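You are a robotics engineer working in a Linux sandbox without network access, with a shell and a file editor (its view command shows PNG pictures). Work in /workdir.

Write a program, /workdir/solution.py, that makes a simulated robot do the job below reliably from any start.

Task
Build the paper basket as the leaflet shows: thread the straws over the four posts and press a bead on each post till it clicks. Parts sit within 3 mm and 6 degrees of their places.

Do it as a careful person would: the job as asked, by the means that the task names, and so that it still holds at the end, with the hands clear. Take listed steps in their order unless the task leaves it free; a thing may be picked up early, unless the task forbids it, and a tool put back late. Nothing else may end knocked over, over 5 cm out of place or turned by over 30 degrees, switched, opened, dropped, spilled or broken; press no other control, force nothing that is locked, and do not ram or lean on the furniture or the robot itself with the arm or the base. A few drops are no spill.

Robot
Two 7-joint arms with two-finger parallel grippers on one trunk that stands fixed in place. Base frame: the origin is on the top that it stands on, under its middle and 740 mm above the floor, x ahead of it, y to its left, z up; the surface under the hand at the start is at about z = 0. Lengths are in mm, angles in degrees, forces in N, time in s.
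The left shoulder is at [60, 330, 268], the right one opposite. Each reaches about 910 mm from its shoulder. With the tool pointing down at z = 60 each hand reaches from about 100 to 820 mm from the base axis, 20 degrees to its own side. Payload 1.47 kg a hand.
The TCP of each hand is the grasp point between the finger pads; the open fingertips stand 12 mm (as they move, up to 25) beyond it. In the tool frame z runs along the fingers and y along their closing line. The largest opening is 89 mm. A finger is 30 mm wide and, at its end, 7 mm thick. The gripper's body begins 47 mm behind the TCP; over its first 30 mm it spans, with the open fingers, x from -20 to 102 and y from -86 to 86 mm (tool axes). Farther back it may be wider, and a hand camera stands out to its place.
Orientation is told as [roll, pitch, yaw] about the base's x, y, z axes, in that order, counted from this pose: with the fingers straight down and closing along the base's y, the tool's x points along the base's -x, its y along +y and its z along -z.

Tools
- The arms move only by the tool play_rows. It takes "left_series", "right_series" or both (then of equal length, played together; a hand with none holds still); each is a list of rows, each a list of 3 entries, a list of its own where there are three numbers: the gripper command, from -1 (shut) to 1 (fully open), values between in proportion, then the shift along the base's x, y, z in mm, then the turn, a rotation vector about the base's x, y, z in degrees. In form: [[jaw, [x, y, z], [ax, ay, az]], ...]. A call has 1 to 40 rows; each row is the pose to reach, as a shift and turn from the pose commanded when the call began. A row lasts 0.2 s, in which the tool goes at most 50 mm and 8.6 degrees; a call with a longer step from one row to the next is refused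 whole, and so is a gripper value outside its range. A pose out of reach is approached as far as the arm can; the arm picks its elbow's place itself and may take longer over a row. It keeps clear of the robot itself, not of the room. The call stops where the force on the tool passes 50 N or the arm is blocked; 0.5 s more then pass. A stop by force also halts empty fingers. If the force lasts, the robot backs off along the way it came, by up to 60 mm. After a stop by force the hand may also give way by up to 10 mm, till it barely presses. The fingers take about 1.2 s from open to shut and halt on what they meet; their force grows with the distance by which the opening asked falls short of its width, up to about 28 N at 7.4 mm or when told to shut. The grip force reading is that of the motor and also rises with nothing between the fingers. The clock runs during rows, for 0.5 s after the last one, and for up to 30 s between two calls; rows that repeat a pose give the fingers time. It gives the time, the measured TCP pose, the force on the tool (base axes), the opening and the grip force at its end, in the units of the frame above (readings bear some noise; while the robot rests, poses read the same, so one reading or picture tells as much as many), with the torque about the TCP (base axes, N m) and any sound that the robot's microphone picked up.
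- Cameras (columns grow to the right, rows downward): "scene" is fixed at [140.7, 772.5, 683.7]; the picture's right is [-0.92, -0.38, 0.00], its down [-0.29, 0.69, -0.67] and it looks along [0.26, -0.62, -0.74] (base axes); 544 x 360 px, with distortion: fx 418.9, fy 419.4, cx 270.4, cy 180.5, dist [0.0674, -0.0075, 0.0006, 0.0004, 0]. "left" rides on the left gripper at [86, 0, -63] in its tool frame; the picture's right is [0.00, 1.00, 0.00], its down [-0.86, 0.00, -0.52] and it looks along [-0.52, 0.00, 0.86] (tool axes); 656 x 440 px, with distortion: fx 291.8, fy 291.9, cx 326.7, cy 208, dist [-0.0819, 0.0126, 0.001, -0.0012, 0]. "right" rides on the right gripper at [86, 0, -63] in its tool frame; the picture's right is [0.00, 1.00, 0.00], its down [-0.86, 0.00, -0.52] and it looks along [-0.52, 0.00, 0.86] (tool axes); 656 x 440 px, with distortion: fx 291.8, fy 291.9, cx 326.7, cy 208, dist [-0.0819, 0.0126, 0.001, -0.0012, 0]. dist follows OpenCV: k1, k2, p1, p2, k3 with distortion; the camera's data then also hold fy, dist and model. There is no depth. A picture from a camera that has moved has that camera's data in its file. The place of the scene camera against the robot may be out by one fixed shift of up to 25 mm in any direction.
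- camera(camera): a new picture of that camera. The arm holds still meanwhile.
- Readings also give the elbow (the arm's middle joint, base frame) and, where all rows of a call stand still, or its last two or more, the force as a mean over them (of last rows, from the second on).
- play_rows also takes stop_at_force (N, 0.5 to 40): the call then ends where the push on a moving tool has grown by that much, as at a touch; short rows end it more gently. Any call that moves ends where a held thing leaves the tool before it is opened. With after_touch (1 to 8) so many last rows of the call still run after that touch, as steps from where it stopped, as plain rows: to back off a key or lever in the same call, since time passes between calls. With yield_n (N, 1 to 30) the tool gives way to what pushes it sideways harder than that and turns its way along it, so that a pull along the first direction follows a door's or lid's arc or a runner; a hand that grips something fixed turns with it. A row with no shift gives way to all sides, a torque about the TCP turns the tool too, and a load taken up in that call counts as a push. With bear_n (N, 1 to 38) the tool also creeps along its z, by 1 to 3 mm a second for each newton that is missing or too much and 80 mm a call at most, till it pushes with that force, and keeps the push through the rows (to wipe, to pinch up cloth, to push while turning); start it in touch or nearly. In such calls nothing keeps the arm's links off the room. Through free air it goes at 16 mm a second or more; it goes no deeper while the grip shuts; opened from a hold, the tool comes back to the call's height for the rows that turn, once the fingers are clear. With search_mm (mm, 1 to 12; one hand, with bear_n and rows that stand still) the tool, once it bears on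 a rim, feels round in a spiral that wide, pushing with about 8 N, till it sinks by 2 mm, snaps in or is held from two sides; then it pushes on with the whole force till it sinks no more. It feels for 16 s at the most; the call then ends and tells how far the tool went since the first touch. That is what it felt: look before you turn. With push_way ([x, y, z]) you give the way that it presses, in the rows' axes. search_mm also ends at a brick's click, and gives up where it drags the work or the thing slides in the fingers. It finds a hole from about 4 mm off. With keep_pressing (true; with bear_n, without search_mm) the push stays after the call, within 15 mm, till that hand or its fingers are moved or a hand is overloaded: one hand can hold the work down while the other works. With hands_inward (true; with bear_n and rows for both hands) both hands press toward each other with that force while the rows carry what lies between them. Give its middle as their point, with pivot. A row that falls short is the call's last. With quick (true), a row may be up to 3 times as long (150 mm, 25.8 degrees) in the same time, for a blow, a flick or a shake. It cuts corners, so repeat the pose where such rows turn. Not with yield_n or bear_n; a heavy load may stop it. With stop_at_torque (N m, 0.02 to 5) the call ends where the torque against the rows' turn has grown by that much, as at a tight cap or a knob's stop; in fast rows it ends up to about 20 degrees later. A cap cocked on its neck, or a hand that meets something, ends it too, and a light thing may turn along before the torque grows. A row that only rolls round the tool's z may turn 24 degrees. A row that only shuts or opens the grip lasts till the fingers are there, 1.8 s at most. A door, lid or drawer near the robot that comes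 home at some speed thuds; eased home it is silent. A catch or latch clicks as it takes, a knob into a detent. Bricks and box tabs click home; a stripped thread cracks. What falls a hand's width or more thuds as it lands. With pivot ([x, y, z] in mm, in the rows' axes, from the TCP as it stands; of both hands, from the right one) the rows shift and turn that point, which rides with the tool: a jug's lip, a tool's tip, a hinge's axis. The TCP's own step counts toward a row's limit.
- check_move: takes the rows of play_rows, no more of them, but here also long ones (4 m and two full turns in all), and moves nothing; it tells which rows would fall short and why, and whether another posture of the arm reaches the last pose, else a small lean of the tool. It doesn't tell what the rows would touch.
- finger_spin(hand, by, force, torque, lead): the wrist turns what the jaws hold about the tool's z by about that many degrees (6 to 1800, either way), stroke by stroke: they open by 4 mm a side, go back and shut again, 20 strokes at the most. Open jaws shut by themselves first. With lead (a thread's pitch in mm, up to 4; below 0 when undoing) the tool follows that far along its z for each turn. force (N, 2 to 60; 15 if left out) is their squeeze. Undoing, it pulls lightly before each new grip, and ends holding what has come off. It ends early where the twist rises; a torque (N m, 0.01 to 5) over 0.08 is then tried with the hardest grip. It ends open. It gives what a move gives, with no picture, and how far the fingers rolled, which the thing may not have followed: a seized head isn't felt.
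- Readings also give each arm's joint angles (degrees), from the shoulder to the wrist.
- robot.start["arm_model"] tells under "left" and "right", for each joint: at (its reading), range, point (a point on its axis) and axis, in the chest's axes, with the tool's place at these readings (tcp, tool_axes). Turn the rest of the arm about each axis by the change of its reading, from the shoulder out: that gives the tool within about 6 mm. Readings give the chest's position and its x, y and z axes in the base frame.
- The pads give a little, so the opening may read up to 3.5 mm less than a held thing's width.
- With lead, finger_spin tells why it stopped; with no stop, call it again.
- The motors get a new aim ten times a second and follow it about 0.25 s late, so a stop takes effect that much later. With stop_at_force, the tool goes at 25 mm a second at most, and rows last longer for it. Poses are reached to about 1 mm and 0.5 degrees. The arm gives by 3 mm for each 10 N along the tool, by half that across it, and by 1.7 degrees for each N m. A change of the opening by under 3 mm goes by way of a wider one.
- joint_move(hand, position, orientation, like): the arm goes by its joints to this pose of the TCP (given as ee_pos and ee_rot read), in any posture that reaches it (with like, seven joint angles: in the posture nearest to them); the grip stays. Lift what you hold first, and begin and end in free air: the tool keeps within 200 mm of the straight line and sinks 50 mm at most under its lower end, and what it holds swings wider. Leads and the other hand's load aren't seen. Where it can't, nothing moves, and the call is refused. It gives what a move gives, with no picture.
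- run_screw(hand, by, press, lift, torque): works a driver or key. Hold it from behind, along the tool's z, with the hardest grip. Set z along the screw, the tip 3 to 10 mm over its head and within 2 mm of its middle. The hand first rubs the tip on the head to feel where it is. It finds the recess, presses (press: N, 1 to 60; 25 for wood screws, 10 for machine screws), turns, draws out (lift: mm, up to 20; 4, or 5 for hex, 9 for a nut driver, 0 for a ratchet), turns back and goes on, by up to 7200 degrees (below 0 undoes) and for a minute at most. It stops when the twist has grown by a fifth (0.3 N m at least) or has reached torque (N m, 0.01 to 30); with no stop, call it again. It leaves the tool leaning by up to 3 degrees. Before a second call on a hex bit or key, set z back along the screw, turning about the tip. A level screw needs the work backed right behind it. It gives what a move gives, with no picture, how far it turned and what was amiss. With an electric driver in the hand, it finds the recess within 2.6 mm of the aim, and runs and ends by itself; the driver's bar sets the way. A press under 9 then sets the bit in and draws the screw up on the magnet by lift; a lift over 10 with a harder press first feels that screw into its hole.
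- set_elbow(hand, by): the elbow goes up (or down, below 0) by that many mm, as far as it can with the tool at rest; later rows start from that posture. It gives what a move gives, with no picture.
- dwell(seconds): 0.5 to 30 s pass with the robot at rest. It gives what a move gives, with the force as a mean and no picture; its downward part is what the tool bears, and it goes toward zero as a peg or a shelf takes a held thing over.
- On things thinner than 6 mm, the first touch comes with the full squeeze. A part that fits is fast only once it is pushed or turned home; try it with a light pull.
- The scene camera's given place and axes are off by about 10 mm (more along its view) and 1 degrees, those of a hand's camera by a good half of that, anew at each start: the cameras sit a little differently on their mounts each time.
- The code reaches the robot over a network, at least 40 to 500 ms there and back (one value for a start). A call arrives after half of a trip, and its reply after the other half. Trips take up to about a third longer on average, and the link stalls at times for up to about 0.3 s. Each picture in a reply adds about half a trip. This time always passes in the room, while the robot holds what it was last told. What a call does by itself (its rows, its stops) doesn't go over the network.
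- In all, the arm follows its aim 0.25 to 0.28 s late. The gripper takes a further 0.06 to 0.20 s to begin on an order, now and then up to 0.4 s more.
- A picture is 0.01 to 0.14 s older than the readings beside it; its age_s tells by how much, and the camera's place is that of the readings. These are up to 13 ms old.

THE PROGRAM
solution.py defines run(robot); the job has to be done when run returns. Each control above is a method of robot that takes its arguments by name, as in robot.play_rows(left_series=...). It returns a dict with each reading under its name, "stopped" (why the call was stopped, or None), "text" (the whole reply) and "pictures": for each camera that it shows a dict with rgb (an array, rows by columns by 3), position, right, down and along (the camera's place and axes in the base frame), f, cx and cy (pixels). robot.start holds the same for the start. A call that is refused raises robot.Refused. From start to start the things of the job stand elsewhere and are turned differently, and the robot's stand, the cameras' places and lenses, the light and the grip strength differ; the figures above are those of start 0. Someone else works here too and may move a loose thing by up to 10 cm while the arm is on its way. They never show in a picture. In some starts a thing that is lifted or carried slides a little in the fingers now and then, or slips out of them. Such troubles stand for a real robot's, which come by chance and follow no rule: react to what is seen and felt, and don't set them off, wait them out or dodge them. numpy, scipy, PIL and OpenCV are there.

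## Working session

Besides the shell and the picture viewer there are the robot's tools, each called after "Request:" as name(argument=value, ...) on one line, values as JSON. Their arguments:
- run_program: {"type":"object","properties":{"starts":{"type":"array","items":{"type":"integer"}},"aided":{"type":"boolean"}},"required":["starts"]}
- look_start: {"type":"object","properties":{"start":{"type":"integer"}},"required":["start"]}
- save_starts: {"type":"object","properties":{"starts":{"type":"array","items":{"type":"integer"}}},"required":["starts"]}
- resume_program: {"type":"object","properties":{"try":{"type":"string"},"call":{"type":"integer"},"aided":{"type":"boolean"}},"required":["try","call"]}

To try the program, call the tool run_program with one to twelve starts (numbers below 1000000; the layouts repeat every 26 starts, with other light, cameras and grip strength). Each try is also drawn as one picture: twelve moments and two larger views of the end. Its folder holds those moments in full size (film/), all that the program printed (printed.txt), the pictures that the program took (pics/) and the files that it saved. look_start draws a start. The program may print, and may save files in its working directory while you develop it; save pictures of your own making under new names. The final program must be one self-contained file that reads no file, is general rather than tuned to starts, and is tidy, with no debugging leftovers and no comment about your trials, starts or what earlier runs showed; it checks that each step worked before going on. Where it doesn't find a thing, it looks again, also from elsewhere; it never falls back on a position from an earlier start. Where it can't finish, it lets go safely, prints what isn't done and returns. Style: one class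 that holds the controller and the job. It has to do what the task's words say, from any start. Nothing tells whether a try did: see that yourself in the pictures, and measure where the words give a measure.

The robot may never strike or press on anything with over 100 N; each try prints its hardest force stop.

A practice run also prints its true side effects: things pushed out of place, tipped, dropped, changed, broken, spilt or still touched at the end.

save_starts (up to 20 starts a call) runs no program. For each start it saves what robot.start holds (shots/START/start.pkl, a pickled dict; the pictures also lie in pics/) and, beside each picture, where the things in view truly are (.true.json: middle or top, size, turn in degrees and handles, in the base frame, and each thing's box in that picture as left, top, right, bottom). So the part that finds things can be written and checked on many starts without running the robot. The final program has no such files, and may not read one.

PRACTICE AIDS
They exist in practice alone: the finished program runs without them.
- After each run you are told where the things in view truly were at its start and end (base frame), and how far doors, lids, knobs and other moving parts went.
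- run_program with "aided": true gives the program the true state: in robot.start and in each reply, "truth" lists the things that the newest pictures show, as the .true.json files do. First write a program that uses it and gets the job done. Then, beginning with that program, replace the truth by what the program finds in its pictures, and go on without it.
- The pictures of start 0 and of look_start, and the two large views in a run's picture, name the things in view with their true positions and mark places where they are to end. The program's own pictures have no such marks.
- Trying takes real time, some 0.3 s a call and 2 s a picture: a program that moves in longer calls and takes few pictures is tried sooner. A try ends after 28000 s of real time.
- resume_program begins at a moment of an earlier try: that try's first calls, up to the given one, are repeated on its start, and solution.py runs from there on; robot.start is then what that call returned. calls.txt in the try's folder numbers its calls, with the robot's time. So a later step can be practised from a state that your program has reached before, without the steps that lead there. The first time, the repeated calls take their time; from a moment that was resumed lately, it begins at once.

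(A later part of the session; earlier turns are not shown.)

```bash
cd /workdir; wc -l main.py; sed -n 1,420p main.py
```

```text
1267 main.py
"""Build the straw basket with the left arm and its hand camera.

The camera's mount is calibrated on the basket's base.  Each part is then found, gripped upright
(parts close to the arm's column are first shifted outward with a leaning hand), measured in the
fingers together with the posts, and lowered by feel.  After any mishap the basket and the table are
looked over, a stray part is put right, and the step is begun anew.

Lengths are in mm, angles in degrees.  A pose of the hand is (x, y, z, yaw, lean, roll); a box is
(middle, axes, half sizes); a part's place in the hand is (x, y, z, pitch, yaw) in the tool's axes.
"""
from itertools import islice, product
from types import SimpleNamespace

import cv2
import numpy as np
from scipy import ndimage
from scipy.optimize import least_squares
from scipy.spatial.transform import Rotation

# The kit, and the leaflet's layers from the bottom up; the first runs from left to right.
LAYERS = ("blue", "black", "purple", "black", "teal")
STRAW_HALF = np.array([64.0, 6.5, 5.5])
BEAD_HALF = np.array([8.5, 8.5, 7.5])
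STRAW_ROUNDING, HOLE_RADIUS = 4.0, 2.6
PLATE_HALF, PLATE_TOP = 66.0, 8.0
POST_OFFSET, POST_RADIUS, POST_TOP = 50.0, 1.9, 77.0
POSTS = POST_OFFSET * np.array([(1, 1, 0), (-1, 1, 0), (-1, -1, 0), (1, -1, 0)])
LAYER_HEIGHT = 2 * STRAW_HALF[2]

# The robot.
COLUMN = np.array([60.0, 330.0])
TOOL_DOWN = np.diag([-1.0, 1.0, -1.0])
FULL_OPENING = 89.0
FINGER_REACH = 25.0
FINGER_HALF_WIDTH = 15.0
TIP_GAP = 2.0
WRIST_LENGTH = 170.0
CAMERA_CORNER = np.array([104.0, 0.0, -47.0])
UPRIGHT_RADIUS = 205.0
SAFE_Z, HIGH_Z = 120.0, 170.0
HOME, HOME_JOINTS = (330.0, 330.0, 300.0), (0, -45, 0, 140, 0, 85, 0)

# The table: the robot stands at its near side, leaflets lean back from the far one, and another kit lies on the right.
STAND_X, LEAFLET_X, OTHER_KIT_Y = 20.0, 430.0, -45.0
LEAFLET_NORMAL = np.array([-0.81, 0.0, 0.59])
MAP_ORIGIN, MAP_SIZE, MAP_Z = np.array([-40.0, -140.0]), (640, 780), 6.0
SURVEY = ((290, 430, 220), (290, 90, 220))
UNKNOWN, TABLE, PLATE, OTHER = range(4)
LABEL = {"blue": 5, "black": 6, "purple": 7, "teal": 8, "bead": 9}
UP = np.array([0.0, 0.0, 1.0])


class Trouble(Exception):
    """A step did not work."""


def turn(yaw, lean=0.0, roll=0.0):
    return Rotation.from_euler("ZYX", [yaw, lean, roll], degrees=True).as_matrix()


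def heading(angle):
    return np.array([np.cos(np.radians(angle)), np.sin(np.radians(angle)), 0.0])


def wrap(angle, period=360.0):
    return (angle + period / 2) % period - period / 2


def polar(point):
    """Distance and bearing of a point from the left arm's column."""
    d = np.asarray(point)[:2] - COLUMN
    return np.hypot(*d), np.degrees(np.arctan2(d[1], d[0]))


def wound(yaw, point):
    """The same yaw, wound so that the wrist's last joint stays in its range at this point."""
    middle = polar(point)[1] - 180
    return middle + wrap(yaw - middle)


def hand_pose(point, yaw, lean=0.0, roll=0.0):
    return np.array([*point, wound(yaw, point), lean, roll])


def at_height(pose, z):
    return np.array([pose[0], pose[1], z, *pose[3:]])


def wrist(pose):
    return pose[:3] + turn(*pose[3:]) @ UP * WRIST_LENGTH


def twist(pose):
    """The hand's yaw, counted from the one at which the camera points to the column."""
    return wrap(pose[3] - polar(wrist(pose))[1] - 180)


def leaflet_gap(pose):
    """How far the wrist and the camera stay from the nearest place that a leaflet may have."""
    points = np.array([wrist(pose), pose[:3] + tool_axes(pose) @ CAMERA_CORNER])
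    return np.min((points - [LEAFLET_X, 0, 0]) @ LEAFLET_NORMAL - [60, 0])


def suits_arm(pose):
    """Whether the arm can take a pose without flipping its wrist or reaching deep among the leaflets."""
    place = wrist(pose)
    radius, bearing = polar(place)
    outward = (pose[:3] - place) @ heading(bearing) / WRIST_LENGTH
    return (radius >= UPRIGHT_RADIUS - 15 * pose[4:].any() and abs(twist(pose)) <= 165 and outward < 0.17
            and leaflet_gap(pose) > -45)


def way_out(pose, slant):
    """The poses by which the hand leaves a place: a little up, then up and back toward where it leans."""
    near = at_height(pose, pose[2] + 20)
    far = at_height(pose, max(SAFE_Z, near[2] + 1))
    far[:3] += slant * (far[2] - near[2]) * np.tan(np.radians(pose[4])) * heading(pose[3])
    return near, far


def tool_axes(pose):
    return turn(*pose[3:]) @ TOOL_DOWN


def hand_boxes(pose, opening):
    """Boxes round the fingers, their linkage, the gripper's body and the camera."""
    gap = opening / 2
    tip = FINGER_REACH - 13 * (opening / FULL_OPENING) ** 3
    spans = [((-47, -55, -200), (47, 55, -77)), ((20, -18, -110), CAMERA_CORNER + [0, 18, 0])]
    for side in (-1, 1):
        spans += [((-15, side * gap, tip - 24), (15, side * (gap + 8.5), tip)),
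                  ((-16, side * gap, tip - 50), (16, side * (gap + 15), tip - 14)),
                  ((-20, side * (gap - 1), -77), (20, side * (gap + 42), tip - 48))]
    axes = tool_axes(pose)
    return [(pose[:3] + axes @ np.add(a, b) / 2, axes, np.abs(np.subtract(b, a)) / 2) for a, b in spans]


def part_box(kind, middle, yaw):
    """The box of a part that lies flat on the table."""
    half = BEAD_HALF if kind == "bead" else STRAW_HALF
    return np.array([*middle[:2], half[2]]), turn(yaw), half


def box_yaw(box):
    return np.degrees(np.arctan2(box[1][1, 0], box[1][0, 0]))


def lowest(box):
    middle, axes, half = box
    return middle[2] - np.abs(axes[2]) @ half


def box_distance(points, box):
    """Signed distance of points from a box."""
    middle, axes, half = box
    d = np.abs((points - middle) @ axes) - half
    return np.linalg.norm(np.maximum(d, 0), axis=-1) + np.minimum(d.max(axis=-1), 0)


def hidden(points, eye, boxes, margin=1.5):
    """Which of the points the boxes hide from the eye."""
    result = np.zeros(len(points), bool)
    for middle, axes, half in boxes:
        start, ray = (eye - middle) @ axes, (points - eye) @ axes + 1e-9
        a, b = (-half - margin - start) / ray, (half + margin - start) / ray
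        enter, leave = np.minimum(a, b).max(axis=1), np.maximum(a, b).min(axis=1)
        result |= (enter < leave) & (enter < 1) & (leave > 0)
    return result


def colour_labels(image):
    """A label for each pixel of a picture in which the table is (1, 1, 1)."""
    hue, sat, value = cv2.split(cv2.cvtColor(cv2.GaussianBlur(image, (0, 0), 0.7), cv2.COLOR_RGB2HSV))
    labels = np.full(hue.shape, OTHER, np.uint8)
    labels[sat < 0.22] = TABLE
    labels[(hue > 42) & (hue < 66) & (sat > 0.3)] = LABEL["bead"]
    labels[(hue > 175) & (hue <= 200) & (sat > 0.4)] = LABEL["teal"]
    labels[(hue > 200) & (hue <= 226) & (sat > 0.33)] = PLATE
    labels[(hue > 200) & (hue <= 226) & (sat > 0.73)] = LABEL["blue"]
    labels[(hue > 226) & (hue < 265) & (sat > 0.3)] = LABEL["purple"]
    labels[(value < 0.33) & (value * sat < 0.08)] = LABEL["black"]
    return labels


def sample(image, pixels, mode=cv2.INTER_LINEAR):
    """The image's values at a two-dimensional array of pixels."""
    return cv2.remap(image, pixels.astype(np.float32), None, mode, borderMode=cv2.BORDER_REPLICATE)


def outline(*pieces, slack=1.0):
    """An array of points, each with its tangent, outward normal, colour step across the edge and slack."""
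    return np.concatenate([np.stack(np.broadcast_arrays(*piece, slack), axis=1) for piece in pieces])


def circle(middle, radius, angles, step=(0, 0, 0)):
    a = np.radians(angles)
    out = np.stack([np.cos(a), np.sin(a), 0 * a], axis=1)
    return middle + radius * out, np.cross(UP, out), out, step


def bead_edge(middle, eye, step):
    """The silhouette of an upright bead as the eye sees it, as a piece of an outline."""
    rims = outline(*[circle(middle + UP * z * s, radius, np.arange(0, 360, 10))
                     for radius, z in ((6.65, BEAD_HALF[2]), (8.35, 5.05)) for s in (-1, 1)])
    rays = (rims[:, 0] - eye) @ np.linalg.svd([middle - eye])[2].T
    hull = cv2.convexHull((1000 * rays[:, 1:] / rays[:, :1]).astype(np.float32), returnPoints=False).ravel()
    return rims[hull, 0], rims[hull, 1], rims[hull, 0] - middle, step


def straw_edges(middle, yaw, eye):
    """The two long pieces of the silhouette of a level straw."""
    along = heading(yaw)
    out = np.cross(along, middle - eye)
    out /= np.linalg.norm(out)
    corner = turn(yaw) @ (np.sign(out @ turn(yaw)) * (STRAW_HALF - STRAW_ROUNDING) * [0, 1, 1]) + STRAW_ROUNDING * out
    return [(middle + s * corner + np.linspace(-38, 38, 9)[:, None] * along, along, s * out, (0, 0, 0)) for s in (-1, 1)]


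def leaflet_steps():
    """Kind, middle, yaw and half sizes of the parts in the base's axes, in the order of building."""
    steps = []
    for layer, kind in enumerate(LAYERS):
        yaw, z = 90.0 * (layer % 2), PLATE_TOP + (layer + 0.5) * LAYER_HEIGHT
        steps += [(kind, side * POST_OFFSET * heading(yaw + 90) + z * UP, yaw, STRAW_HALF) for side in (1, -1)]
    z = PLATE_TOP + len(LAYERS) * LAYER_HEIGHT + BEAD_HALF[2]
    steps += [("bead", post + z * UP, 0.0, BEAD_HALF) for post in POSTS]
    return [SimpleNamespace(kind=kind, middle=middle, yaw=yaw, half=half) for kind, middle, yaw, half in steps]


def beads_in(cells):
    """Middle and yaw of each bead in a patch of map cells of their colour."""
    for count in range(1, len(POSTS) + 1):
        _, owners, middles = cv2.kmeans(cells.astype(np.float32), count, None, (cv2.TERM_CRITERIA_MAX_ITER, 20, 0), 5,
                                        cv2.KMEANS_PP_CENTERS)
        sizes = np.bincount(owners.ravel(), minlength=count)
        if 190 < sizes.min() and sizes.max() < 520 and np.linalg.norm(cells - middles[owners.ravel()], axis=1).max() < 16.5:
            return [(middle, 0.0) for middle in middles if middle[0] < LEAFLET_X + 70 and middle[1] > OTHER_KIT_Y]
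    return []


def straws_in(cells):
    """Middle and yaw of each whole straw in a patch of map cells of one colour."""
    found = []
    while len(cells) > 700:
        best = (0, None, None)
        for yaw in range(0, 180, 2):
            across = cells @ heading(yaw + 90)[:2]
            low = across.min()
            counts = np.convolve(np.bincount((across - low).astype(int), minlength=13), np.ones(13), "same")
            if counts.max() > best[0]:
                best = (counts.max(), yaw, low + counts.argmax() + 0.5)
        if best[0] < 700:
            break
        near = np.abs(cells @ heading(best[1] + 90)[:2] - best[2]) < 11
        band, cells = cells[near], cells[~near]
        axis = np.linalg.eigh(np.cov(band.T))[1][:, 1]
        low, high = np.percentile(band @ axis, [1, 99])
        if 116 < high - low < 142 and len(band) > 8 * (high - low):
            middle = band.mean(axis=0)
            middle += axis * ((low + high) / 2 - middle @ axis)
            found.append((middle, np.degrees(np.arctan2(axis[1], axis[0]))))
    return found


class BasketBuilder:
    def __init__(self, robot):
        self.robot = robot
        self.reading = robot.start
        self.opening = FULL_OPENING
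        self.aim = self.measured(self.reading["left_joint angles"][6] - 180 + polar(self.reading["left_ee_pos"])[1])
        self.aim_variance = 0.1
        picture, axes = robot.start["pictures"]["left"], tool_axes(self.aim)
        given = axes.T @ np.array([picture["right"], picture["down"], picture["along"]]).T
        self.mount_axes = Rotation.from_matrix(given).as_matrix()
        self.mount_place = axes.T @ (picture["position"] - self.aim[:3])
        self.mount_error = np.zeros(6)
        self.base = None
        self.placed = []
        self.way = SimpleNamespace(opening=26.0, slant=0)
        self.held = None
        self.clicked = False
        self.left_at = None
        self.regrip_yaw = None
        self.missed = []
        self.map = np.full(MAP_SIZE, UNKNOWN, np.uint8)
        self.cells = np.stack(np.indices(MAP_SIZE), axis=-1) + MAP_ORIGIN

    # ------------------------------------------------------------------ moving

    def measured(self, yaw_near=None):
        roll, lean, yaw = self.reading["left_ee_rot"]
        yaw_near = self.aim[3] if yaw_near is None else yaw_near
        return np.array([*self.reading["left_ee_pos"], yaw_near + wrap(yaw - yaw_near), lean, roll])

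    @staticmethod
    def path(start, goal, step):
        """Poses from start to goal on which the wrist swings round the arm's column."""
        first, last = (np.array([*polar(wrist(pose)), *pose[2:]]) for pose in (start, goal))

        def poses(count):
            for r, bearing, z, *angles in np.linspace(first, last, count + 1):
                place = COLUMN + (r * heading(bearing) - turn(*angles) @ UP * WRIST_LENGTH)[:2]
                yield np.array([*place, z, *angles])

        length = 8 * np.linalg.norm(np.diff([pose[:3] for pose in poses(8)], axis=0), axis=1).max()
        return list(poses(int(max(length / step, np.linalg.norm((last - first)[3:]) / 8)) + 1))[1:]

    def rows(self, poses):
        jaw, back = 2 * self.opening / FULL_OPENING - 1, turn(*self.aim[3:]).T
        rows, last = [], np.zeros(3)
        for pose in poses:
            vector = Rotation.from_matrix(turn(*pose[3:]) @ back).as_rotvec(degrees=True)
            if np.linalg.norm(vector - last) > 180:
                vector *= 1 - 360 / np.linalg.norm(vector)
            rows.append([jaw, (pose[:3] - self.aim[:3]).tolist(), vector.tolist()])
            last = vector
        return rows

    def notice(self, reading):
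        """Take in a reading: a bead may have clicked or sprung off, and a part may have left the fingers."""
        self.reading = reading
        heard = " ".join(line for line in reading["text"].splitlines() if line.startswith("heard"))
        self.clicked = (self.clicked or "snap" in heard) and "pop" not in heard
        if self.held and reading["left_opening"] < self.held.width - 5:
            self.resume_from_here()
            self.left_at = self.aim[:2]
            self.let_go()
            raise Trouble("a part slipped out of the fingers")

    def resume_from_here(self):
        self.aim = self.measured(wound(self.reading["left_ee_rot"][2], self.reading["left_ee_pos"]))
        self.aim_variance = 1.0

    def play(self, poses, **options):
        """Run through the poses; tells whether the hand got to the last one."""
        for first in range(0, len(poses), 40):
            chunk = poses[first:first + 40]
            self.notice(self.robot.play_rows(left_series=self.rows(chunk), **options))
            if self.reading["stopped"] or "out of reach" in self.reading["text"]:
                self.resume_from_here()
                return False
            # Every landing has its own small error, so the commanded pose is estimated over many.
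            noise = min(0.5 + np.linalg.norm(chunk[-1][:3] - self.aim[:3]) / 100, 1.5) ** 2
            gain = 0.0 if self.pressing() else self.aim_variance / (self.aim_variance + noise)
            self.aim = chunk[-1].copy()
            self.aim[:3] += gain * (self.reading["left_ee_pos"] - self.aim[:3])
            self.aim_variance = self.aim_variance * (1 - gain) + 0.003
        return True

    def move(self, goal, step=45.0, rest=0, **options):
        return self.play(self.path(self.aim, goal, step) + [goal] * rest, **options)

    def feel_down(self, z, force, step=4.0):
        """Lower the hand to z; tells whether it got there without a touch."""
        return self.move(at_height(self.aim, z), step, stop_at_force=force)

    def pressing(self):
        return self.reading["left_wrist_force"][2] > 3

    def route(self, start, goal):
        """Up, across above the posts, and down; a hand that swings round straightens, lest the wrist flip."""
        stops = [start, at_height(start, max(start[2], SAFE_Z)), at_height(goal, max(goal[2], SAFE_Z)), goal]
        if twist(start) * twist(goal) < 0 and np.abs([*start[4:], *goal[4:]]).max() > 16:
            share = twist(start) / (twist(start) - twist(goal))
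            first, last = (np.array([*polar(wrist(pose)), pose[2]]) for pose in stops[1:3])
            radius, bearing, z = first + share * (last - first)
            stops.insert(2, hand_pose((*(COLUMN + max(radius, 240) * heading(bearing)[:2]), z), bearing - 180))
        return [pose for a, b in zip(stops, stops[1:]) if np.abs(a - b).max() > 0.01 for pose in self.path(a, b, 45.0)]

    def travel(self, goal):
        """Go to a pose; if the arm's posture stands in the way, that is put in order first."""
        for _ in range(3):
            if self.play(self.route(self.aim, goal) + [goal]):
                return
            if not self.reading["stopped"]:
                self.reset_posture()
            elif "left the tool" not in self.reading["stopped"]:
                break
        raise Trouble("the hand could not get to where it was sent")

    def reset_posture(self):
        """High above the table, bring the elbow back over the column and the wrist to its usual side."""
        self.move(at_height(self.aim, max(self.aim[2], HIGH_Z + 30)))
        self.play(self.route(self.aim, hand_pose(HOME, -180)))
        for shift in ((0, 0, 0), (40, 0, 120), (0, 120, 200)):
            try:
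                self.reading = self.robot.joint_move(hand="left", position=np.add(HOME, shift).tolist(),
                                                     orientation=[0, 0, 180], like=list(HOME_JOINTS))
            except self.robot.Refused:
                continue
            self.resume_from_here()
            return

    def in_reach(self, way):
        near, far = way_out(way.pose, way.slant)
        poses = self.route(self.aim, far)
        poses = poses[::len(poses) // 30 + 1] + [far] + self.path(far, near, 45.0) + [way.pose]
        return "fall short" not in self.robot.check_move(left_series=self.rows(poses))["text"]

    def withdraw(self, slant=0):
        near, far = way_out(self.aim, slant)
        self.play(self.path(self.aim, near, 15.0) + self.path(near, far, 45.0))

    def grip(self, opening):
        self.opening = opening
        self.notice(self.robot.play_rows(left_series=self.rows([self.aim] * 2)))
        return self.reading["left_opening"]

    def let_go(self):
        self.held = None
        self.grip(self.way.opening)
        self.withdraw(self.way.slant)

    def park_right_arm(self):
        shift = np.array([300.0, -300.0, 350.0]) - self.reading["right_ee_pos"]
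        count = int(np.linalg.norm(shift) / 45) + 1
        self.reading = self.robot.play_rows(
            right_series=[[1, (shift * (i + 1) / count).tolist(), [0, 0, 0]] for i in range(count)])

    # ------------------------------------------------------------------ seeing
```

```bash
cd /workdir; grep -B12 -A4 "50 N" runs/028_start52/log.txt | cut -c1-220 | head -60; cat dev/mk.sh; cat dev/tail.py | head -80
```

```text
      .282 pic 71 
      .284 t671 [400.5, 275.3, 120.0] [-0.1, -0.3, -140.5] Fz -0.5 op 30.1 
      .285 pic 72 
  base True [310.3 228.5 -88.9] 91/95
  take bead [395.  272.5   7.5] 0.0 grip [ 399.6  276.3   27.  -140.2    0.     0. ] shift -6 op 30.0 slant 0 cost 88.6
      .286 t677 [399.9, 276.0, 32.8] [-0.2, -0.3, -140.4] Fz 2.6 op 30.1 force=4 ['stopped in row 10 (left hand): touch']
      .287 t678 [399.9, 276.0, 32.8] [-0.2, -0.3, -140.4] Fz 1.9 op 30.1 
      .288 t680 [400.6, 275.5, 123.1] [0.1, 0.0, -140.5] Fz 0.2 op 30.1 
      .289 t688 [394.3, 264.6, 119.9] [0.3, 0.0, -178.6] Fz 0.0 op 0.1 
      .290 t691 [393.5, 264.7, 48.8] [0.3, 0.0, -178.6] Fz -0.2 op 0.1 force=3 
      .291 t694 [395.3, 265.0, 39.2] [0.3, 0.0, -178.6] Fz 0.5 op 0.1 force=2 ['stopped in row 8 (left hand): touch']
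      .292 t695 [393.9, 265.6, 39.2] [0.3, 0.1, -178.6] Fz 2.4 op 0.1 
      .293 t696 [395.8, 264.4, 39.9] [0.2, -0.1, -178.6] Fz 3.1 op 7.2 force=8 ['stopped in row 2 (left hand): the force on the tool passed its limit at 50 N (the readings are from after the stop)']
      .294 t698 [397.6, 265.2, 118.4] [0.3, 0.1, -178.5] Fz -0.2 op 0.1 
# part 10: the fingers missed a bead part
      .295 t699 [393.3, 262.8, 169.4] [0.3, 0.1, -178.5] Fz 0.6 op 30.2 
      .296 t702 [313.2, 229.5, 192.6] [0.1, 15.1, -112.0] Fz 0.2 op 30.2 
cat /workdir/main.py /workdir/dev/tail.py $@ > /workdir/solution.py


# ---- development only
import pickle as _pk, traceback as _tb, builtins as _bi
np.set_printoptions(suppress=True,linewidth=200)
_out=open('log.txt','w')
def print(*a,**k):
    _bi.print(*a,file=_out,**k); _out.flush()
    s=' '.join(map(str,a))
    if s.startswith(('Not done','Traceback','!')): _bi.print(s[-700:] if s.startswith('Trace') else s[:110])
class _Rec:
    def __init__(s,r): s.r=r; s.seen=[]; s.start=r.start; s.Refused=r.Refused; s.log=[('start',{},s.strip(r.start))]; s.hook=None
    @staticmethod
    def strip(rep):
        rep=dict(rep); rep['pictures']={c:{k:v for k,v in p.items() if k!='rgb'} for c,p in rep.get('pictures',{}).items()}; return rep
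    def news(s,rep):
        out=[]; rd=[e[2] for e in s.log if 'left_ee_pos' in e[2]][-1]
        r,l,y=rd['left_ee_rot']; ax=turn(y,l,r)@TOOL_DOWN
        first=not s.seen
        for t in list(s.start.get('truth',[]) if first else [])+list(rep.get('truth',[])):
            c=np.array(t.get('centre',[0,0,0]),float); h=(c-rd['left_ee_pos'])@ax
            if np.linalg.norm(h-[0,0,20])<30 and rd['left_opening']<20: out.append('HELD %s tilt %s'%(h.round(1),t.get('tilt'))); continue
            if not any(n==t['name'] and np.linalg.norm(c-p)<2.5 for n,p in s.seen):
                s.seen.append((t['name'],c))
                if not first and c[1]>-30: out.append('%s %s y%s t%s'%(t['name'],c,t.get('yaw'),t.get('tilt')))
        return out or ''
    def __getattr__(s,n):
        def f(**kw):
            rep=(s.hook(n,kw) if s.hook else None) or getattr(s.r,n)(**kw); s.log.append((n,kw,s.strip(rep))); 
            if n=='play_rows' and 'left_series' in kw or n not in('play_rows','camera','check_move'):
                extra=[l.replace('the force on the tool changed by as much as was asked; the commanded pose now lies on the row\'s line, as far along as the tool got','touch').replace('; the commanded pose is now the measured one','')[:160] for l in rep['text'].split('\n') if not l.startswith(('stops so far','left_','right_','chest','clock','left joints','right joints'))]
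                print('      .%d t%.0f'%(len(s.log)-1,rep['clock']),rep['left_ee_pos'],rep['left_ee_rot'],'Fz',rep['left_wrist_force'][2],'op',rep['left_opening'],*['%s=%s'%(k[-5:],v) for k,v in kw.items() if 'series' not in k and k!='like'],extra or '')
            elif n=='camera': print('      .%d pic %d'%(len(s.log)-1,sum(e[0]=='camera' for e in s.log)),s.news(rep))
            elif n=='check_move' and 'short' in rep['text']: print('      .%d'%(len(s.log)-1),rep['text'][:100])
            return rep
        return f
def _wrap(name,before=None,after=None):
    f=getattr(BasketBuilder,name)
    def g(self,*a,**k):
        if before: before(self,*a)
        r=f(self,*a,**k)
        if after: after(self,r,*a)
        return r
    setattr(BasketBuilder,name,g)
_R=lambda x,n=1: None if x is None else np.round(x,n)
_now=[0]
_cnt={}
def _tinit(s,*a):
    Exception.__init__(s,*a); k=(_now[0],str(a)); _cnt[k]=_cnt.get(k,0)+1; print(('! ' if _cnt[k]<3 and 'slipped' not in k[1] or 'slipped' in k[1] and SHOW_SLIP else '# ')+'part %d:'%_now[0],*a)
SHOW_SLIP=True
Trouble.__init__=_tinit
def _part(b,step): _now[0]=len(b.placed); print('part',len(b.placed))
_wrap('add',_part)
_wrap('calibrate',None,lambda b,r: print('calibration',_R(np.r_[b.base if b.base is not None else [0,0,0],b.mount_error],2),r))
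def _fit(b,r,views,guess,of,*a): b.shares=getattr(b,'shares',[])+['%d/%d'%r[1:]+('@%.0f'%r[0][3] if len(guess)==5 else '')]
_wrap('fit',None,_fit)
def _clr(b,*a): b.shares=[]
_wrap('locate_base',_clr,lambda b,r,*a: print('  base',r,_R(b.base),*b.shares))
for _n in ('measure_bead','measure_straw'): _wrap(_n,_clr,lambda b,r,v: print('  in hand',_R(b.held.place),_R(r),*b.shares))
_wrap('take',lambda b,k,p,w: print('  take',k,_R(p[0]),_R(box_yaw(p)),'grip',_R(w.pose),'shift',w.shift,'op',w.opening,'slant',w.slant,'cost',_R(w.cost)))
_PAL=np.array([[0,0,0],[170,170,170],[230,170,90],[90,140,190],[255,0,255],[255,60,0],[50,50,50],[200,60,120],[180,180,0],[0,220,240]],np.uint8)
def _map(b,k,p,w):
    if w.cost>8 and w.pose[4]==0: cv2.imwrite('map_%d.png'%len(b.robot.log),_PAL[b.map][::-1,::-1])
_wrap('take',_map)
_wrap('lay_down',lambda b: print('  LAY DOWN',_R(b.held.place),b.held.width))
_wrap('reset_posture',lambda b: print('  posture',b.reading['left_joint angles']),lambda b,r: print('  posture now',b.reading['left_joint angles']))
_wrap('press',None,lambda b,r,s,z: print('  pressed',r,_R(b.measured()[2]-z)))
_wrap('mount',None,lambda b,r,s: r or print('# part %d: not mounted'%_now[0]))
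_wrap('colour_share',None,lambda b,r,*a: print('  share',_R(r,2)))
_wrap('spot_stray',None,lambda b,r,*a: print('  stray',r and (_R(r[0]),_R(box_yaw(r)),_R(np.degrees(np.arcsin(r[1][2,0]))))))
_run=run
def _main(rec): _run(rec)
def run(robot):
    rec=_Rec(robot)
    try: _main(rec)
    except Exception: print(_tb.format_exc())
    finally: _pk.dump(rec.log,open('log.pkl','wb'))
import re as _re
def resumed(rec,run,n,survey=True):
    log=_pk.load(open('/workdir/runs/%s/log.pkl'%run,'rb')); now=rec.start
```

```bash
cd /workdir; sed -n 420,850p main.py
```

```text
    # ------------------------------------------------------------------ seeing

    def camera_pose(self, view, error=None):
        error = self.mount_error if error is None else error
        axes = view.axes @ self.mount_axes @ Rotation.from_rotvec(error[3:], degrees=True).as_matrix()
        return view.pose[:3] + view.axes @ (self.mount_place + error[:3]), axes

    def project(self, view, points, error=None):
        """Pixels of points; those that the lens cannot show land far outside the picture."""
        eye, axes = self.camera_pose(view, error)
        seen = (points - eye) @ axes
        x, y = (np.clip(seen[..., i] / np.maximum(seen[..., 2], 1e-3), -2, 2) for i in (0, 1))
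        lens = view.lens
        k1, k2, p1, p2, k3 = lens["dist"]
        r = x * x + y * y
        gain = 1 + r * (k1 + r * (k2 + r * k3))
        return np.stack([lens["cx"] + lens["f"] * (x * gain + 2 * p1 * x * y + p2 * (r + 2 * x * x)),
                         lens["cy"] + lens["fy"] * (y * gain + p1 * (r + 2 * y * y) + 2 * p2 * x * y)], axis=-1)

    @staticmethod
    def in_picture(view, pixels, margin=3):
        return ((pixels > margin) & (pixels < np.array(view.labels.shape[::-1]) - margin - 1)).all(axis=-1)

    def look(self):
        picture = self.robot.camera(camera="left")["pictures"]["left"]
        pose = self.measured()
        view = SimpleNamespace(lens=picture, pose=pose, axes=tool_axes(pose), labels=picture["rgb"][..., 0],
                               hand=hand_boxes(pose, self.reading["left_opening"])[2:])
        if self.held:
            view.hand.append(self.held_box(pose, 1.0))
        floor = np.dstack([self.cells[160:480:5, 120:680:5], np.zeros((64, 112))]).reshape(-1, 3)
        pixels = self.project(view, floor)
        pixels = pixels[self.in_picture(view, pixels) & ~hidden(floor, self.camera_pose(view)[0], view.hand)]
        colours = picture["rgb"][tuple(pixels.astype(int).T[::-1])] if len(pixels) > 200 else picture["rgb"][::4, ::4]
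        colours = colours.reshape(-1, 3).astype(np.float32)
        grey = colours[(np.ptp(colours, axis=1) < 0.25 * colours.max(axis=1)) & (colours.min(axis=1) > 45)]
        grey = grey[grey.sum(axis=1) >= np.percentile(grey.sum(axis=1), 30)] if len(grey) else colours
        view.image = picture["rgb"].astype(np.float32) / np.median(grey, axis=0)
        view.labels = colour_labels(view.image)
        return view

    def from_above(self, view, z, boxes=(), step=1):
        """The view's labels on the cells of the map, lifted to a height."""
        eye = self.camera_pose(view)[0]
        cells = self.cells[::step, ::step]
        points = np.dstack([cells, np.full(cells.shape[:2], z)])
        pixels = self.project(view, points)
        coarse = points[::2, ::2]
        covered = hidden(coarse.reshape(-1, 3), eye, view.hand + list(boxes), 2.5).reshape(coarse.shape[:2])
        good = self.in_picture(view, pixels) & ~np.kron(covered, np.ones((2, 2), bool))
        good &= np.linalg.norm(cells - eye[:2], axis=-1) < 1.45 * eye[2]
        return np.where(good, sample(view.labels, pixels, cv2.INTER_NEAREST), UNKNOWN).astype(np.uint8)

    def chart(self, view):
        """Enter what the view shows of the table in the map."""
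        seen = self.from_above(view, MAP_Z, self.placed_boxes() + self.post_boxes())
        self.map = np.where(seen == UNKNOWN, self.map, seen)
        return seen

    def loose_parts(self, kind, labels=None):
        """The boxes of the parts of one kind that lie on the table; failing whole ones, those that show with a gap."""
        mask = (self.map if labels is None else labels) == LABEL[kind]
        cells = np.column_stack([self.cells[mask], np.full(mask.sum(), PLATE_TOP / 2)])
        mask[mask] = box_distance(cells, self.plate_box()) > 2
        mask = cv2.morphologyEx(mask.astype(np.uint8), cv2.MORPH_OPEN, np.ones((3, 3), np.uint8))
        mask = cv2.morphologyEx(mask, cv2.MORPH_CLOSE, np.ones((7, 7), np.uint8))
        cells, parts_in = self.cells[mask > 0], beads_in if kind == "bead" else straws_in
        for bridge in (1, 17):
            groups = cv2.connectedComponents(cv2.dilate(mask, np.ones((bridge, bridge), np.uint8)))[1][mask > 0]
            patches = [cells[groups == group] for group in np.flatnonzero(np.bincount(groups) > 150)]
            parts = [part_box(kind, middle, yaw) for patch in patches for middle, yaw in parts_in(patch) if middle[0] > STAND_X]
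            if parts:
                break
        return parts

    def find_edges(self, view, edge, window):
        """For each point of an outline: whether an edge is near, its pixel and the outline's normal."""
        points, tangents, normals, steps = edge.transpose(1, 0, 2)[:4]
        pixels = self.project(view, points)
        along = self.project(view, points + 0.1 * tangents) - pixels
        along /= np.linalg.norm(along, axis=1, keepdims=True) + 1e-12
        out = along[:, ::-1] * [-1, 1]
        out *= np.sign(np.sum((self.project(view, points + 0.1 * normals) - pixels) * out, axis=1))[:, None]
        offsets = np.arange(-window - 1, window + 1.01, 0.5)
        line = pixels[:, None] + offsets[:, None] * out[:, None]
        profile = sum(sample(view.image, line + d * along[:, None]) for d in (-0.7, 0, 0.7)) / 3
        drop = profile[:, :-2] - profile[:, 2:]
        strength = np.where(steps.any(axis=1)[:, None], np.einsum("nsc,nc->ns", drop, steps), np.linalg.norm(drop, axis=2))
        strength = cv2.GaussianBlur(strength.astype(np.float32), (5, 1), 1.0)
        peak = strength[:, 1:-1].argmax(axis=1) + 1
        before, top, after = (strength[np.arange(len(peak)), peak + d] for d in (-1, 0, 1))
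        offset = offsets[peak + 1] + 0.25 * (before - after) / np.minimum(before - 2 * top + after, -1e-6)
        good = (top > 0.02) & (top >= before) & (top >= after) & self.in_picture(view, pixels)
        return good, pixels + offset[:, None] * out, out

    def fit(self, views, guess, outline_of, place, windows, prior, mount=False):
        """Fit the numbers that place an outline in the views.

        outline_of(view, numbers) gives the visible outline in the thing's own axes, place(view, numbers)
        these axes and their origin, and prior(numbers) further residuals.  With mount, the last six
        numbers are the camera mount's error.  Gives the numbers and how many points fit, of how many.
        """
        numbers, kept = np.array(guess, float), self.mount_error
        for window in windows:
            matches, total = [], 0
            if mount:
                self.mount_error = numbers[-6:]
            for view in views:
                own = outline_of(view, numbers)
                origin, axes = place(view, numbers)
                total += len(own)
                if len(own):
                    edge = np.hstack([own[:, :3] @ axes.T, own[:, 3:]])
                    edge[:, 0] += origin
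                    good, pixels, out = self.find_edges(view, edge, window)
                    matches.append((view, own[good, 0], pixels[good], out[good] / np.minimum(own[good, 4, :1], max(1, 8 / window))))
            self.mount_error = kept
            if sum(len(match[1]) for match in matches) < 8:
                return numbers, 0, max(total, 1)

            def misses(n):
                parts = []
                for view, points, pixels, out in matches:
                    origin, axes = place(view, n)
                    shown = self.project(view, origin + points @ axes.T, n[-6:] if mount else None)
                    parts.append(np.sum((shown - pixels) * out, axis=1))
                return np.concatenate(parts)

            scale = max(0.35, window / 8)
            numbers = least_squares(lambda n: np.concatenate([np.arcsinh(misses(n) / scale), prior(n)]), numbers,
                                    x_scale="jac", max_nfev=12, xtol=1e-5, ftol=1e-4).x
        return numbers, int(np.sum(np.abs(misses(numbers)) < 0.8)), total

    # ------------------------------------------------------------------ the basket

    def on_base(self, point, base=None):
        x, y, yaw = self.base if base is None else base[:3]
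        return np.array([x, y, 0]) + turn(yaw) @ point

    def plate_box(self):
        return self.on_base(UP * PLATE_TOP / 2), turn(self.base[2]), np.array([PLATE_HALF, PLATE_HALF, PLATE_TOP / 2])

    def post_boxes(self):
        half = np.array([POST_RADIUS, POST_RADIUS, POST_TOP / 2])
        return [(self.on_base(post + UP * half[2]), np.eye(3), half) for post in POSTS]

    def placed_boxes(self, base=None, steps=None):
        base = self.base if base is None else base
        return [(self.on_base(step.middle, base), turn(base[2] + step.yaw), step.half)
                for step in (self.placed if steps is None else steps)]

    def held_box(self, pose, margin=0.0):
        origin, axes = self.place_in_hand(SimpleNamespace(pose=pose, axes=tool_axes(pose)), self.held.place)
        return origin, axes, self.held.half + margin

    def shown(self, view, points, base, steps=None):
        """Which of the points, given in the base's axes, the view shows."""
        points = self.on_base(np.zeros(3), base) + points @ turn(base[2]).T
        boxes = view.hand + self.placed_boxes(base, steps)
        return self.in_picture(view, self.project(view, points)) & ~hidden(points, self.camera_pose(view)[0], boxes)

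    def base_outline(self, view, base):
        """What the view shows of the posts, the plate's edges and, with more slack, the uppermost parts."""
        eye = (self.camera_pose(view)[0] - self.on_base(np.zeros(3), base)) @ turn(base[2])
        heights = np.concatenate([np.arange(12, 52, 4), np.arange(52, 74.1)])[:, None]
        radii = np.interp(heights, [POST_TOP - 5.5, POST_TOP], [POST_RADIUS, 0.6])
        edges = []
        for i, post in enumerate(POSTS):
            out, along = heading(90 * i), heading(90 * i + 90)
            rim = out * (PLATE_HALF - 0.2) + np.linspace(-62, 62, 32)[:, None] * along
            face = view.lens["f"] * PLATE_TOP * ((eye - rim) @ out) / np.sum((eye - rim) ** 2, axis=1)
            blurred = (face > 0.8) & (face < 4)
            side = np.cross(UP, post - eye) / np.linalg.norm((post - eye)[:2])
            edges += [outline((rim[~blurred] + UP * (PLATE_TOP - 0.6), along, out, (-1, 0, 1))),
                      outline((rim[blurred] + UP * PLATE_TOP * 0.45, along, out, (-1, 0, 1)), slack=2),
                      outline(*[(post + heights * UP + s * radii * side, UP, s * side, (1, 0, -1)) for s in (-1, 1)])]
        edges = [edge[self.shown(view, edge[:, 0], base)] for edge in [np.concatenate(edges)]]
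        for step in self.placed[min(len(self.placed), 2 * len(LAYERS)) - 4:] if len(self.placed) > 4 else []:
            pieces = [bead_edge(step.middle, eye, (0.5, 0.5, -1))] if step.kind == "bead" else straw_edges(step.middle, step.yaw, eye)
            edge = outline(*pieces, slack=2.5)
            higher = [other for other in self.placed if other.middle[2] > step.middle[2]]
            edges.append(edge[self.shown(view, edge[:, 0], base, higher)])
        return np.concatenate(edges)

    def place_base(self, view, base):
        return self.on_base(np.zeros(3), base), turn(base[2])

    def spot_base(self, view):
        """The base's rough pose, from the colours of the plate and of the uppermost straws."""
        patches = [(PLATE, 1, UP * PLATE_TOP, 0.0, (PLATE_HALF, PLATE_HALF))]
        patches += [(LABEL[step.kind], 3, step.middle, step.yaw, step.half[:2])
                    for step in self.placed if step.kind != "bead"][-4:]
        scores = []
        for label, weight, middle, _, _ in patches:
            seen = self.from_above(view, middle[2], step=2)
            scores.append(weight * ((seen == label) - 1.5 * (seen == TABLE)).astype(np.float32))
        offsets = (np.stack(np.indices((101, 101)), axis=-1) - 50) * 2.0
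        best = (500, None)
        for swing in range(-99, 100, 3) if self.placed else range(-45, 45, 3):
            yaw, match = swing + (-90.0 if self.base is None else self.base[2]), -4 * abs(swing)
            for score, (_, _, middle, own_yaw, half) in zip(scores, patches):
                inside = np.abs((offsets @ turn(yaw)[:2, :2] - middle[:2]) @ turn(own_yaw)[:2, :2]) < half
                match += cv2.filter2D(score, -1, inside.all(axis=-1).astype(np.float32), borderType=cv2.BORDER_CONSTANT)
            if match.max() > best[0]:
                i, j = np.unravel_index(match.argmax(), match.shape)
                best = (match.max(), np.array([*self.cells[2 * i, 2 * j], yaw]))
        return best[1]

    def locate_base(self, view, guess, share=0.7):
        """Measure the base in the view; tells whether this share of its outline shows within a few mm of the guess."""
        best = (share, None)
        for windows in ((4, 2.5), (12, 6, 3, 2.5)):
            base, good, total = self.fit([view], guess, self.base_outline, self.place_base, windows, lambda b: (b - guess) / 5)
            if good > 25 and good / total > best[0]:
                best = (good / total, base)
            if best[0] > 0.85:
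                break
        if best[1] is not None:
            self.base = best[1]
        return best[1] is not None

    def find_base(self):
        """Look for the base anew, from above and from several sides."""
        for yaw in (-90, -270, -180):
            radius, bearing = polar(self.base)
            self.travel(hand_pose((*(COLUMN + max(radius, 240) * heading(bearing)[:2]), 190), bearing + yaw, 15))
            view = self.look()
            guess = self.spot_base(view)
            if guess is not None and self.locate_base(view, guess):
                self.chart(view)
                return
        raise Trouble("the base was lost from sight")

    def calibrate(self):
        """Find the base and, from views all round it, the error of the camera's mount."""
        self.base = None
        for point in ((340, 260), (300, 420), (300, 100)):
            self.travel(hand_pose((*point, 230), -90))
            views = [self.look()]
            self.base = self.spot_base(views[0])
            if self.base is not None:
                break
        else:
            return False
        radius, bearing = polar(self.base)
        middle = COLUMN + max(radius, 240) * heading(bearing)[:2]
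        poses = [hand_pose((*middle, z), bearing + yaw, lean) for z, yaw, lean in ((125, -280, 0), (190, -180, 15), (125, -80, 0))]
        for pose in poses + [hand_pose(point, -90) for point in SURVEY]:
            self.travel(pose)
            views.append(self.look())
        numbers = guess = np.concatenate([self.base, np.zeros(6)])
        for some, windows in ((views[:4], (26, 16, 8, 4)), (views, (8, 4, 2.5))):
            numbers, good, total = self.fit(some, numbers, self.base_outline, self.place_base, windows,
                                            lambda n: (n - guess) / [50, 50, 50, 8, 8, 8, 1, 1, 1], mount=True)
        if good < 0.75 * total:
            return False
        self.base, self.mount_error = numbers[:3], numbers[3:]
        for view in views:
            self.chart(view)
        return True

    def survey(self, yaw):
        for point in SURVEY:
            self.travel(hand_pose(point, yaw))
            self.chart(self.look())

    # ------------------------------------------------------------------ picking up and laying down

    def obstacles(self, own):
        """Points on everything round a box that is to be gripped; foreign things count as tall."""
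        near = np.linalg.norm(self.cells - own[0][:2], axis=-1) < 190
        points = []
        for mask, size, height in ((self.map > TABLE, 3, 11.0), (self.map == OTHER, 9, 45.0)):
            mask = cv2.morphologyEx((mask & near).astype(np.uint8), cv2.MORPH_OPEN, np.ones((size, size), np.uint8)) > 0
            mask[::2] = mask[:, ::2] = False
            low = np.column_stack([self.cells[mask], np.full(mask.sum(), 11.0)])
            points.append(low[(box_distance(low, own) > 4) & (box_distance(low, self.plate_box()) > 4)] + UP * (height - 11))
        for middle, axes, half in [self.plate_box()] + self.post_boxes() + self.placed_boxes():
            grid = np.meshgrid(*[np.linspace(-h, h, int(h / 3) + 2) for h in half])
            points.append(middle + np.stack(grid, axis=-1).reshape(-1, 3) @ axes.T)
        return np.concatenate(points)

    @staticmethod
    def room_for(way, part, obstacles):
        """How near the hand comes to the obstacles, and a part that is lifted along a slant."""
        room = min(box_distance(obstacles, box).min() for box in hand_boxes(way.pose, way.opening))
        tall = obstacles[obstacles[:, 2] > 15]
        for pose in np.linspace(*way_out(way.pose, way.slant), 5):
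            carried = [(part[0] + (pose - way.pose)[:3], *part[1:])] * way.slant
            room = min(room, *[box_distance(tall, box).min() for box in hand_boxes(pose, way.opening) + carried])
        return room

    @staticmethod
    def grip_pose(part, yaw, lean, shift):
        """The hand's pose for a grip this far from a part's middle, toward where the hand leans."""
        middle, axes, half = part
        tip = middle + shift * np.cross(heading(yaw + 90), axes[:, 2])
        tip[2] = max(tip[2] - half[2], 0) + TIP_GAP
        if lean:
            tip -= FINGER_HALF_WIDTH * turn(yaw, lean)[:, 0]
        return hand_pose(tip + turn(yaw, lean) @ UP * FINGER_REACH, yaw, lean)

    def grip_yaws(self, kind, part):
        """The yaws at which a part can be gripped, each with its cost; a bead that is being turned over has its own."""
        if kind != "bead":
            return [(box_yaw(part), 0), (box_yaw(part) + 180, 0)]
        if self.regrip_yaw is None:
            return [(self.base[2] + yaw, 0) for yaw in range(0, 360, 15)]
        return [(self.regrip_yaw + off, 1.5 * abs(wrap(off, 180)) + 15 * (abs(off) > 90)) for off in range(-180, 180, 15)]

    def misses(self, pose):
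        """How often a pose was tried in vain for the present step."""
        return sum(np.abs(pose - other).max() < 7 for other in self.missed)

    def grips(self, kind, part):
        """Ways to grip a part, the best first; the upright ones near its middle serve for mounting it."""
        obstacles = self.obstacles(part)
        shifts = (-6, 0, 9) if kind == "bead" else (0, 25, -25, 50, -50, 60, -60)
        ways = []
        for (lean, slant), shift in product(((0, 0), (20, 0), (35, 1), (35, 0), (50, 1), (50, 0), (62, 1)), shifts):
            if ways and min(way.cost for way in ways) < 20:
                break
            if kind == "bead" and lean * shift < 0:
                continue
            awkward = lean > 50 or abs(shift) > 50 or (kind == "bead" and lean * shift > 0)
            for yaw, cost in self.grip_yaws(kind, part):
                pose = self.grip_pose(part, yaw, lean, shift)
                if not suits_arm(pose):
                    continue
                cost += (40 * (lean != 0 or abs(shift) > 10) + 12 * awkward + lean / 5 + abs(shift) / 20 - 3 * slant
                         + max(0, 235 - polar(wrist(pose))[0]) / 3 * (lean != 0) + 2 * max(0, 110 - polar(pose)[0])
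                         + max(0, abs(twist(pose)) - 125) / 3 + abs(pose[3] - self.aim[3]) / 90
                         + 2 * max(0, -leaflet_gap(pose)) + 25 * self.misses(pose))
                for play in (13, 8):
                    way = SimpleNamespace(pose=pose, opening=2 * part[2][1] + play, shift=shift, slant=slant)
                    way.room = self.room_for(way, part, obstacles)
                    way.cost = cost + 8 * max(0, 3 - way.room) + 13 - play
                    ways.append(way)
                    if way.room > 3:
                        break
        return sorted(ways, key=lambda way: way.cost)

    def choose_grip(self, kind, part):
        joints = self.reading["left_joint angles"]
        ways = self.grips(kind, part)[:40]
        for reset in (abs(joints[2]) > 65 or joints[5] < 0, True):
            if reset:
                self.reset_posture()
            for way in filter(self.in_reach, ways):
                return way
        self.missed.append(self.grip_pose(part, 0, 0, 0))
        raise Trouble(f"a {kind} part lies out of reach")

    def find(self, kind, goal):
        """The box of the part that was let go last, else of the handiest; the table is searched if the map has no good one."""
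        def misses(part):
            return sum(box_distance(pose[:3], part) < 30 for pose in self.missed)

        def handiness(part):
            if self.left_at is not None:
                return -np.linalg.norm(part[0][:2] - self.left_at) - 100 * misses(part)
            return min(polar(part[0])[0], 260) - np.linalg.norm(part[0][:2] - goal[:2]) / 5 - 100 * misses(part)

        parts = self.loose_parts(kind)
        for yaw in (-90, -270, -180):
            if all(misses(part) > 2 for part in parts):
                self.survey(yaw)
                parts = self.loose_parts(kind)
        if not parts:
            raise Trouble(f"no {kind} part is to be seen")
        return max(parts, key=handiness)

    def approach(self, kind, part):
        """Come above a loose part and look at it from there; gives its box and the way to grip it."""
        for attempt in range(4):
            way = self.choose_grip(kind, part)
            self.opening = way.opening
            self.travel(way_out(way.pose, way.slant)[1])
            view = self.look()
            if attempt == 0 and len(self.base_outline(view, self.base)) > 90 and not self.locate_base(view, self.base):
                self.find_base()
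                continue
            expected = part[0]
            part = min(self.loose_parts(kind, self.chart(view)), key=lambda seen: np.linalg.norm(seen[0] - expected), default=None)
            if part is None:
                self.missed.append(way.pose)
                break
            swing = 0 if kind == "bead" else wrap(box_yaw(part) - way.pose[3], 180)
            if np.linalg.norm(part[0] - expected) < 8 and abs(swing) < 8:
                way.pose = self.grip_pose(part, way.pose[3] + swing, way.pose[4], way.shift)
                return part, way
        raise Trouble(f"a {kind} part is not where it was")

    def take(self, kind, part, way):
        """Go down on a part, grip it and lift it."""
        middle, axes, half = part
        self.way = way
        near = way_out(way.pose, way.slant)[0]
        self.play(self.path(self.aim, near, 15.0) + self.path(near, way.pose, 5.0), stop_at_force=4)
        width = self.grip(0.0) if np.linalg.norm((self.measured() - way.pose)[:3]) < 4 else 0.0
        if not -4.5 < width - 2 * half[1] < 3.5:
            self.missed.append(way.pose)
            self.let_go()
            if way.room < 1.5 and middle[2] < PLATE_TOP + 2 * half[2]:
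                self.shove(kind, part)
            raise Trouble(f"the fingers missed a {kind} part")
        pose = self.measured()
        x, _, z = (middle - pose[:3]) @ tool_axes(pose)
        down = -axes[:, 2] @ tool_axes(way.pose)
        place = np.array([x, 0, z, np.degrees(np.arctan2(down[0], down[2])), 0])
        self.held = SimpleNamespace(kind=kind, place=place, half=half, width=width, felt=False, unsure=False)
        self.regrip_yaw = None
        self.map[box_distance(np.dstack([self.cells, np.full(MAP_SIZE, MAP_Z)]), part) < 5] = TABLE
        self.withdraw(way.slant)

    def fetch(self, kind, goal):
        """Come to hold a part of a kind upright at its middle."""
        for _ in range(4):
            self.take(kind, *self.approach(kind, self.find(kind, goal)))
            if self.way.pose[4] == 0 and abs(self.way.shift) < 10:
                return
            self.lay_down()
        raise Trouble(f"no {kind} part could be gripped upright")

    def gripped_sideways(self):
        """Whether the fingers close along the held part's holes, as its width tells."""
        return self.held.width < self.held.half[1] + self.held.half[2] - 0.3

    def resting_pose(self, point, yaw, roll):
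        """The hand's pose with the held part over a point, as level as can be, and all but on the table."""
        lean = np.clip(wrap(-self.held.place[3] - 25, 180) + 25, -20, 65)
```

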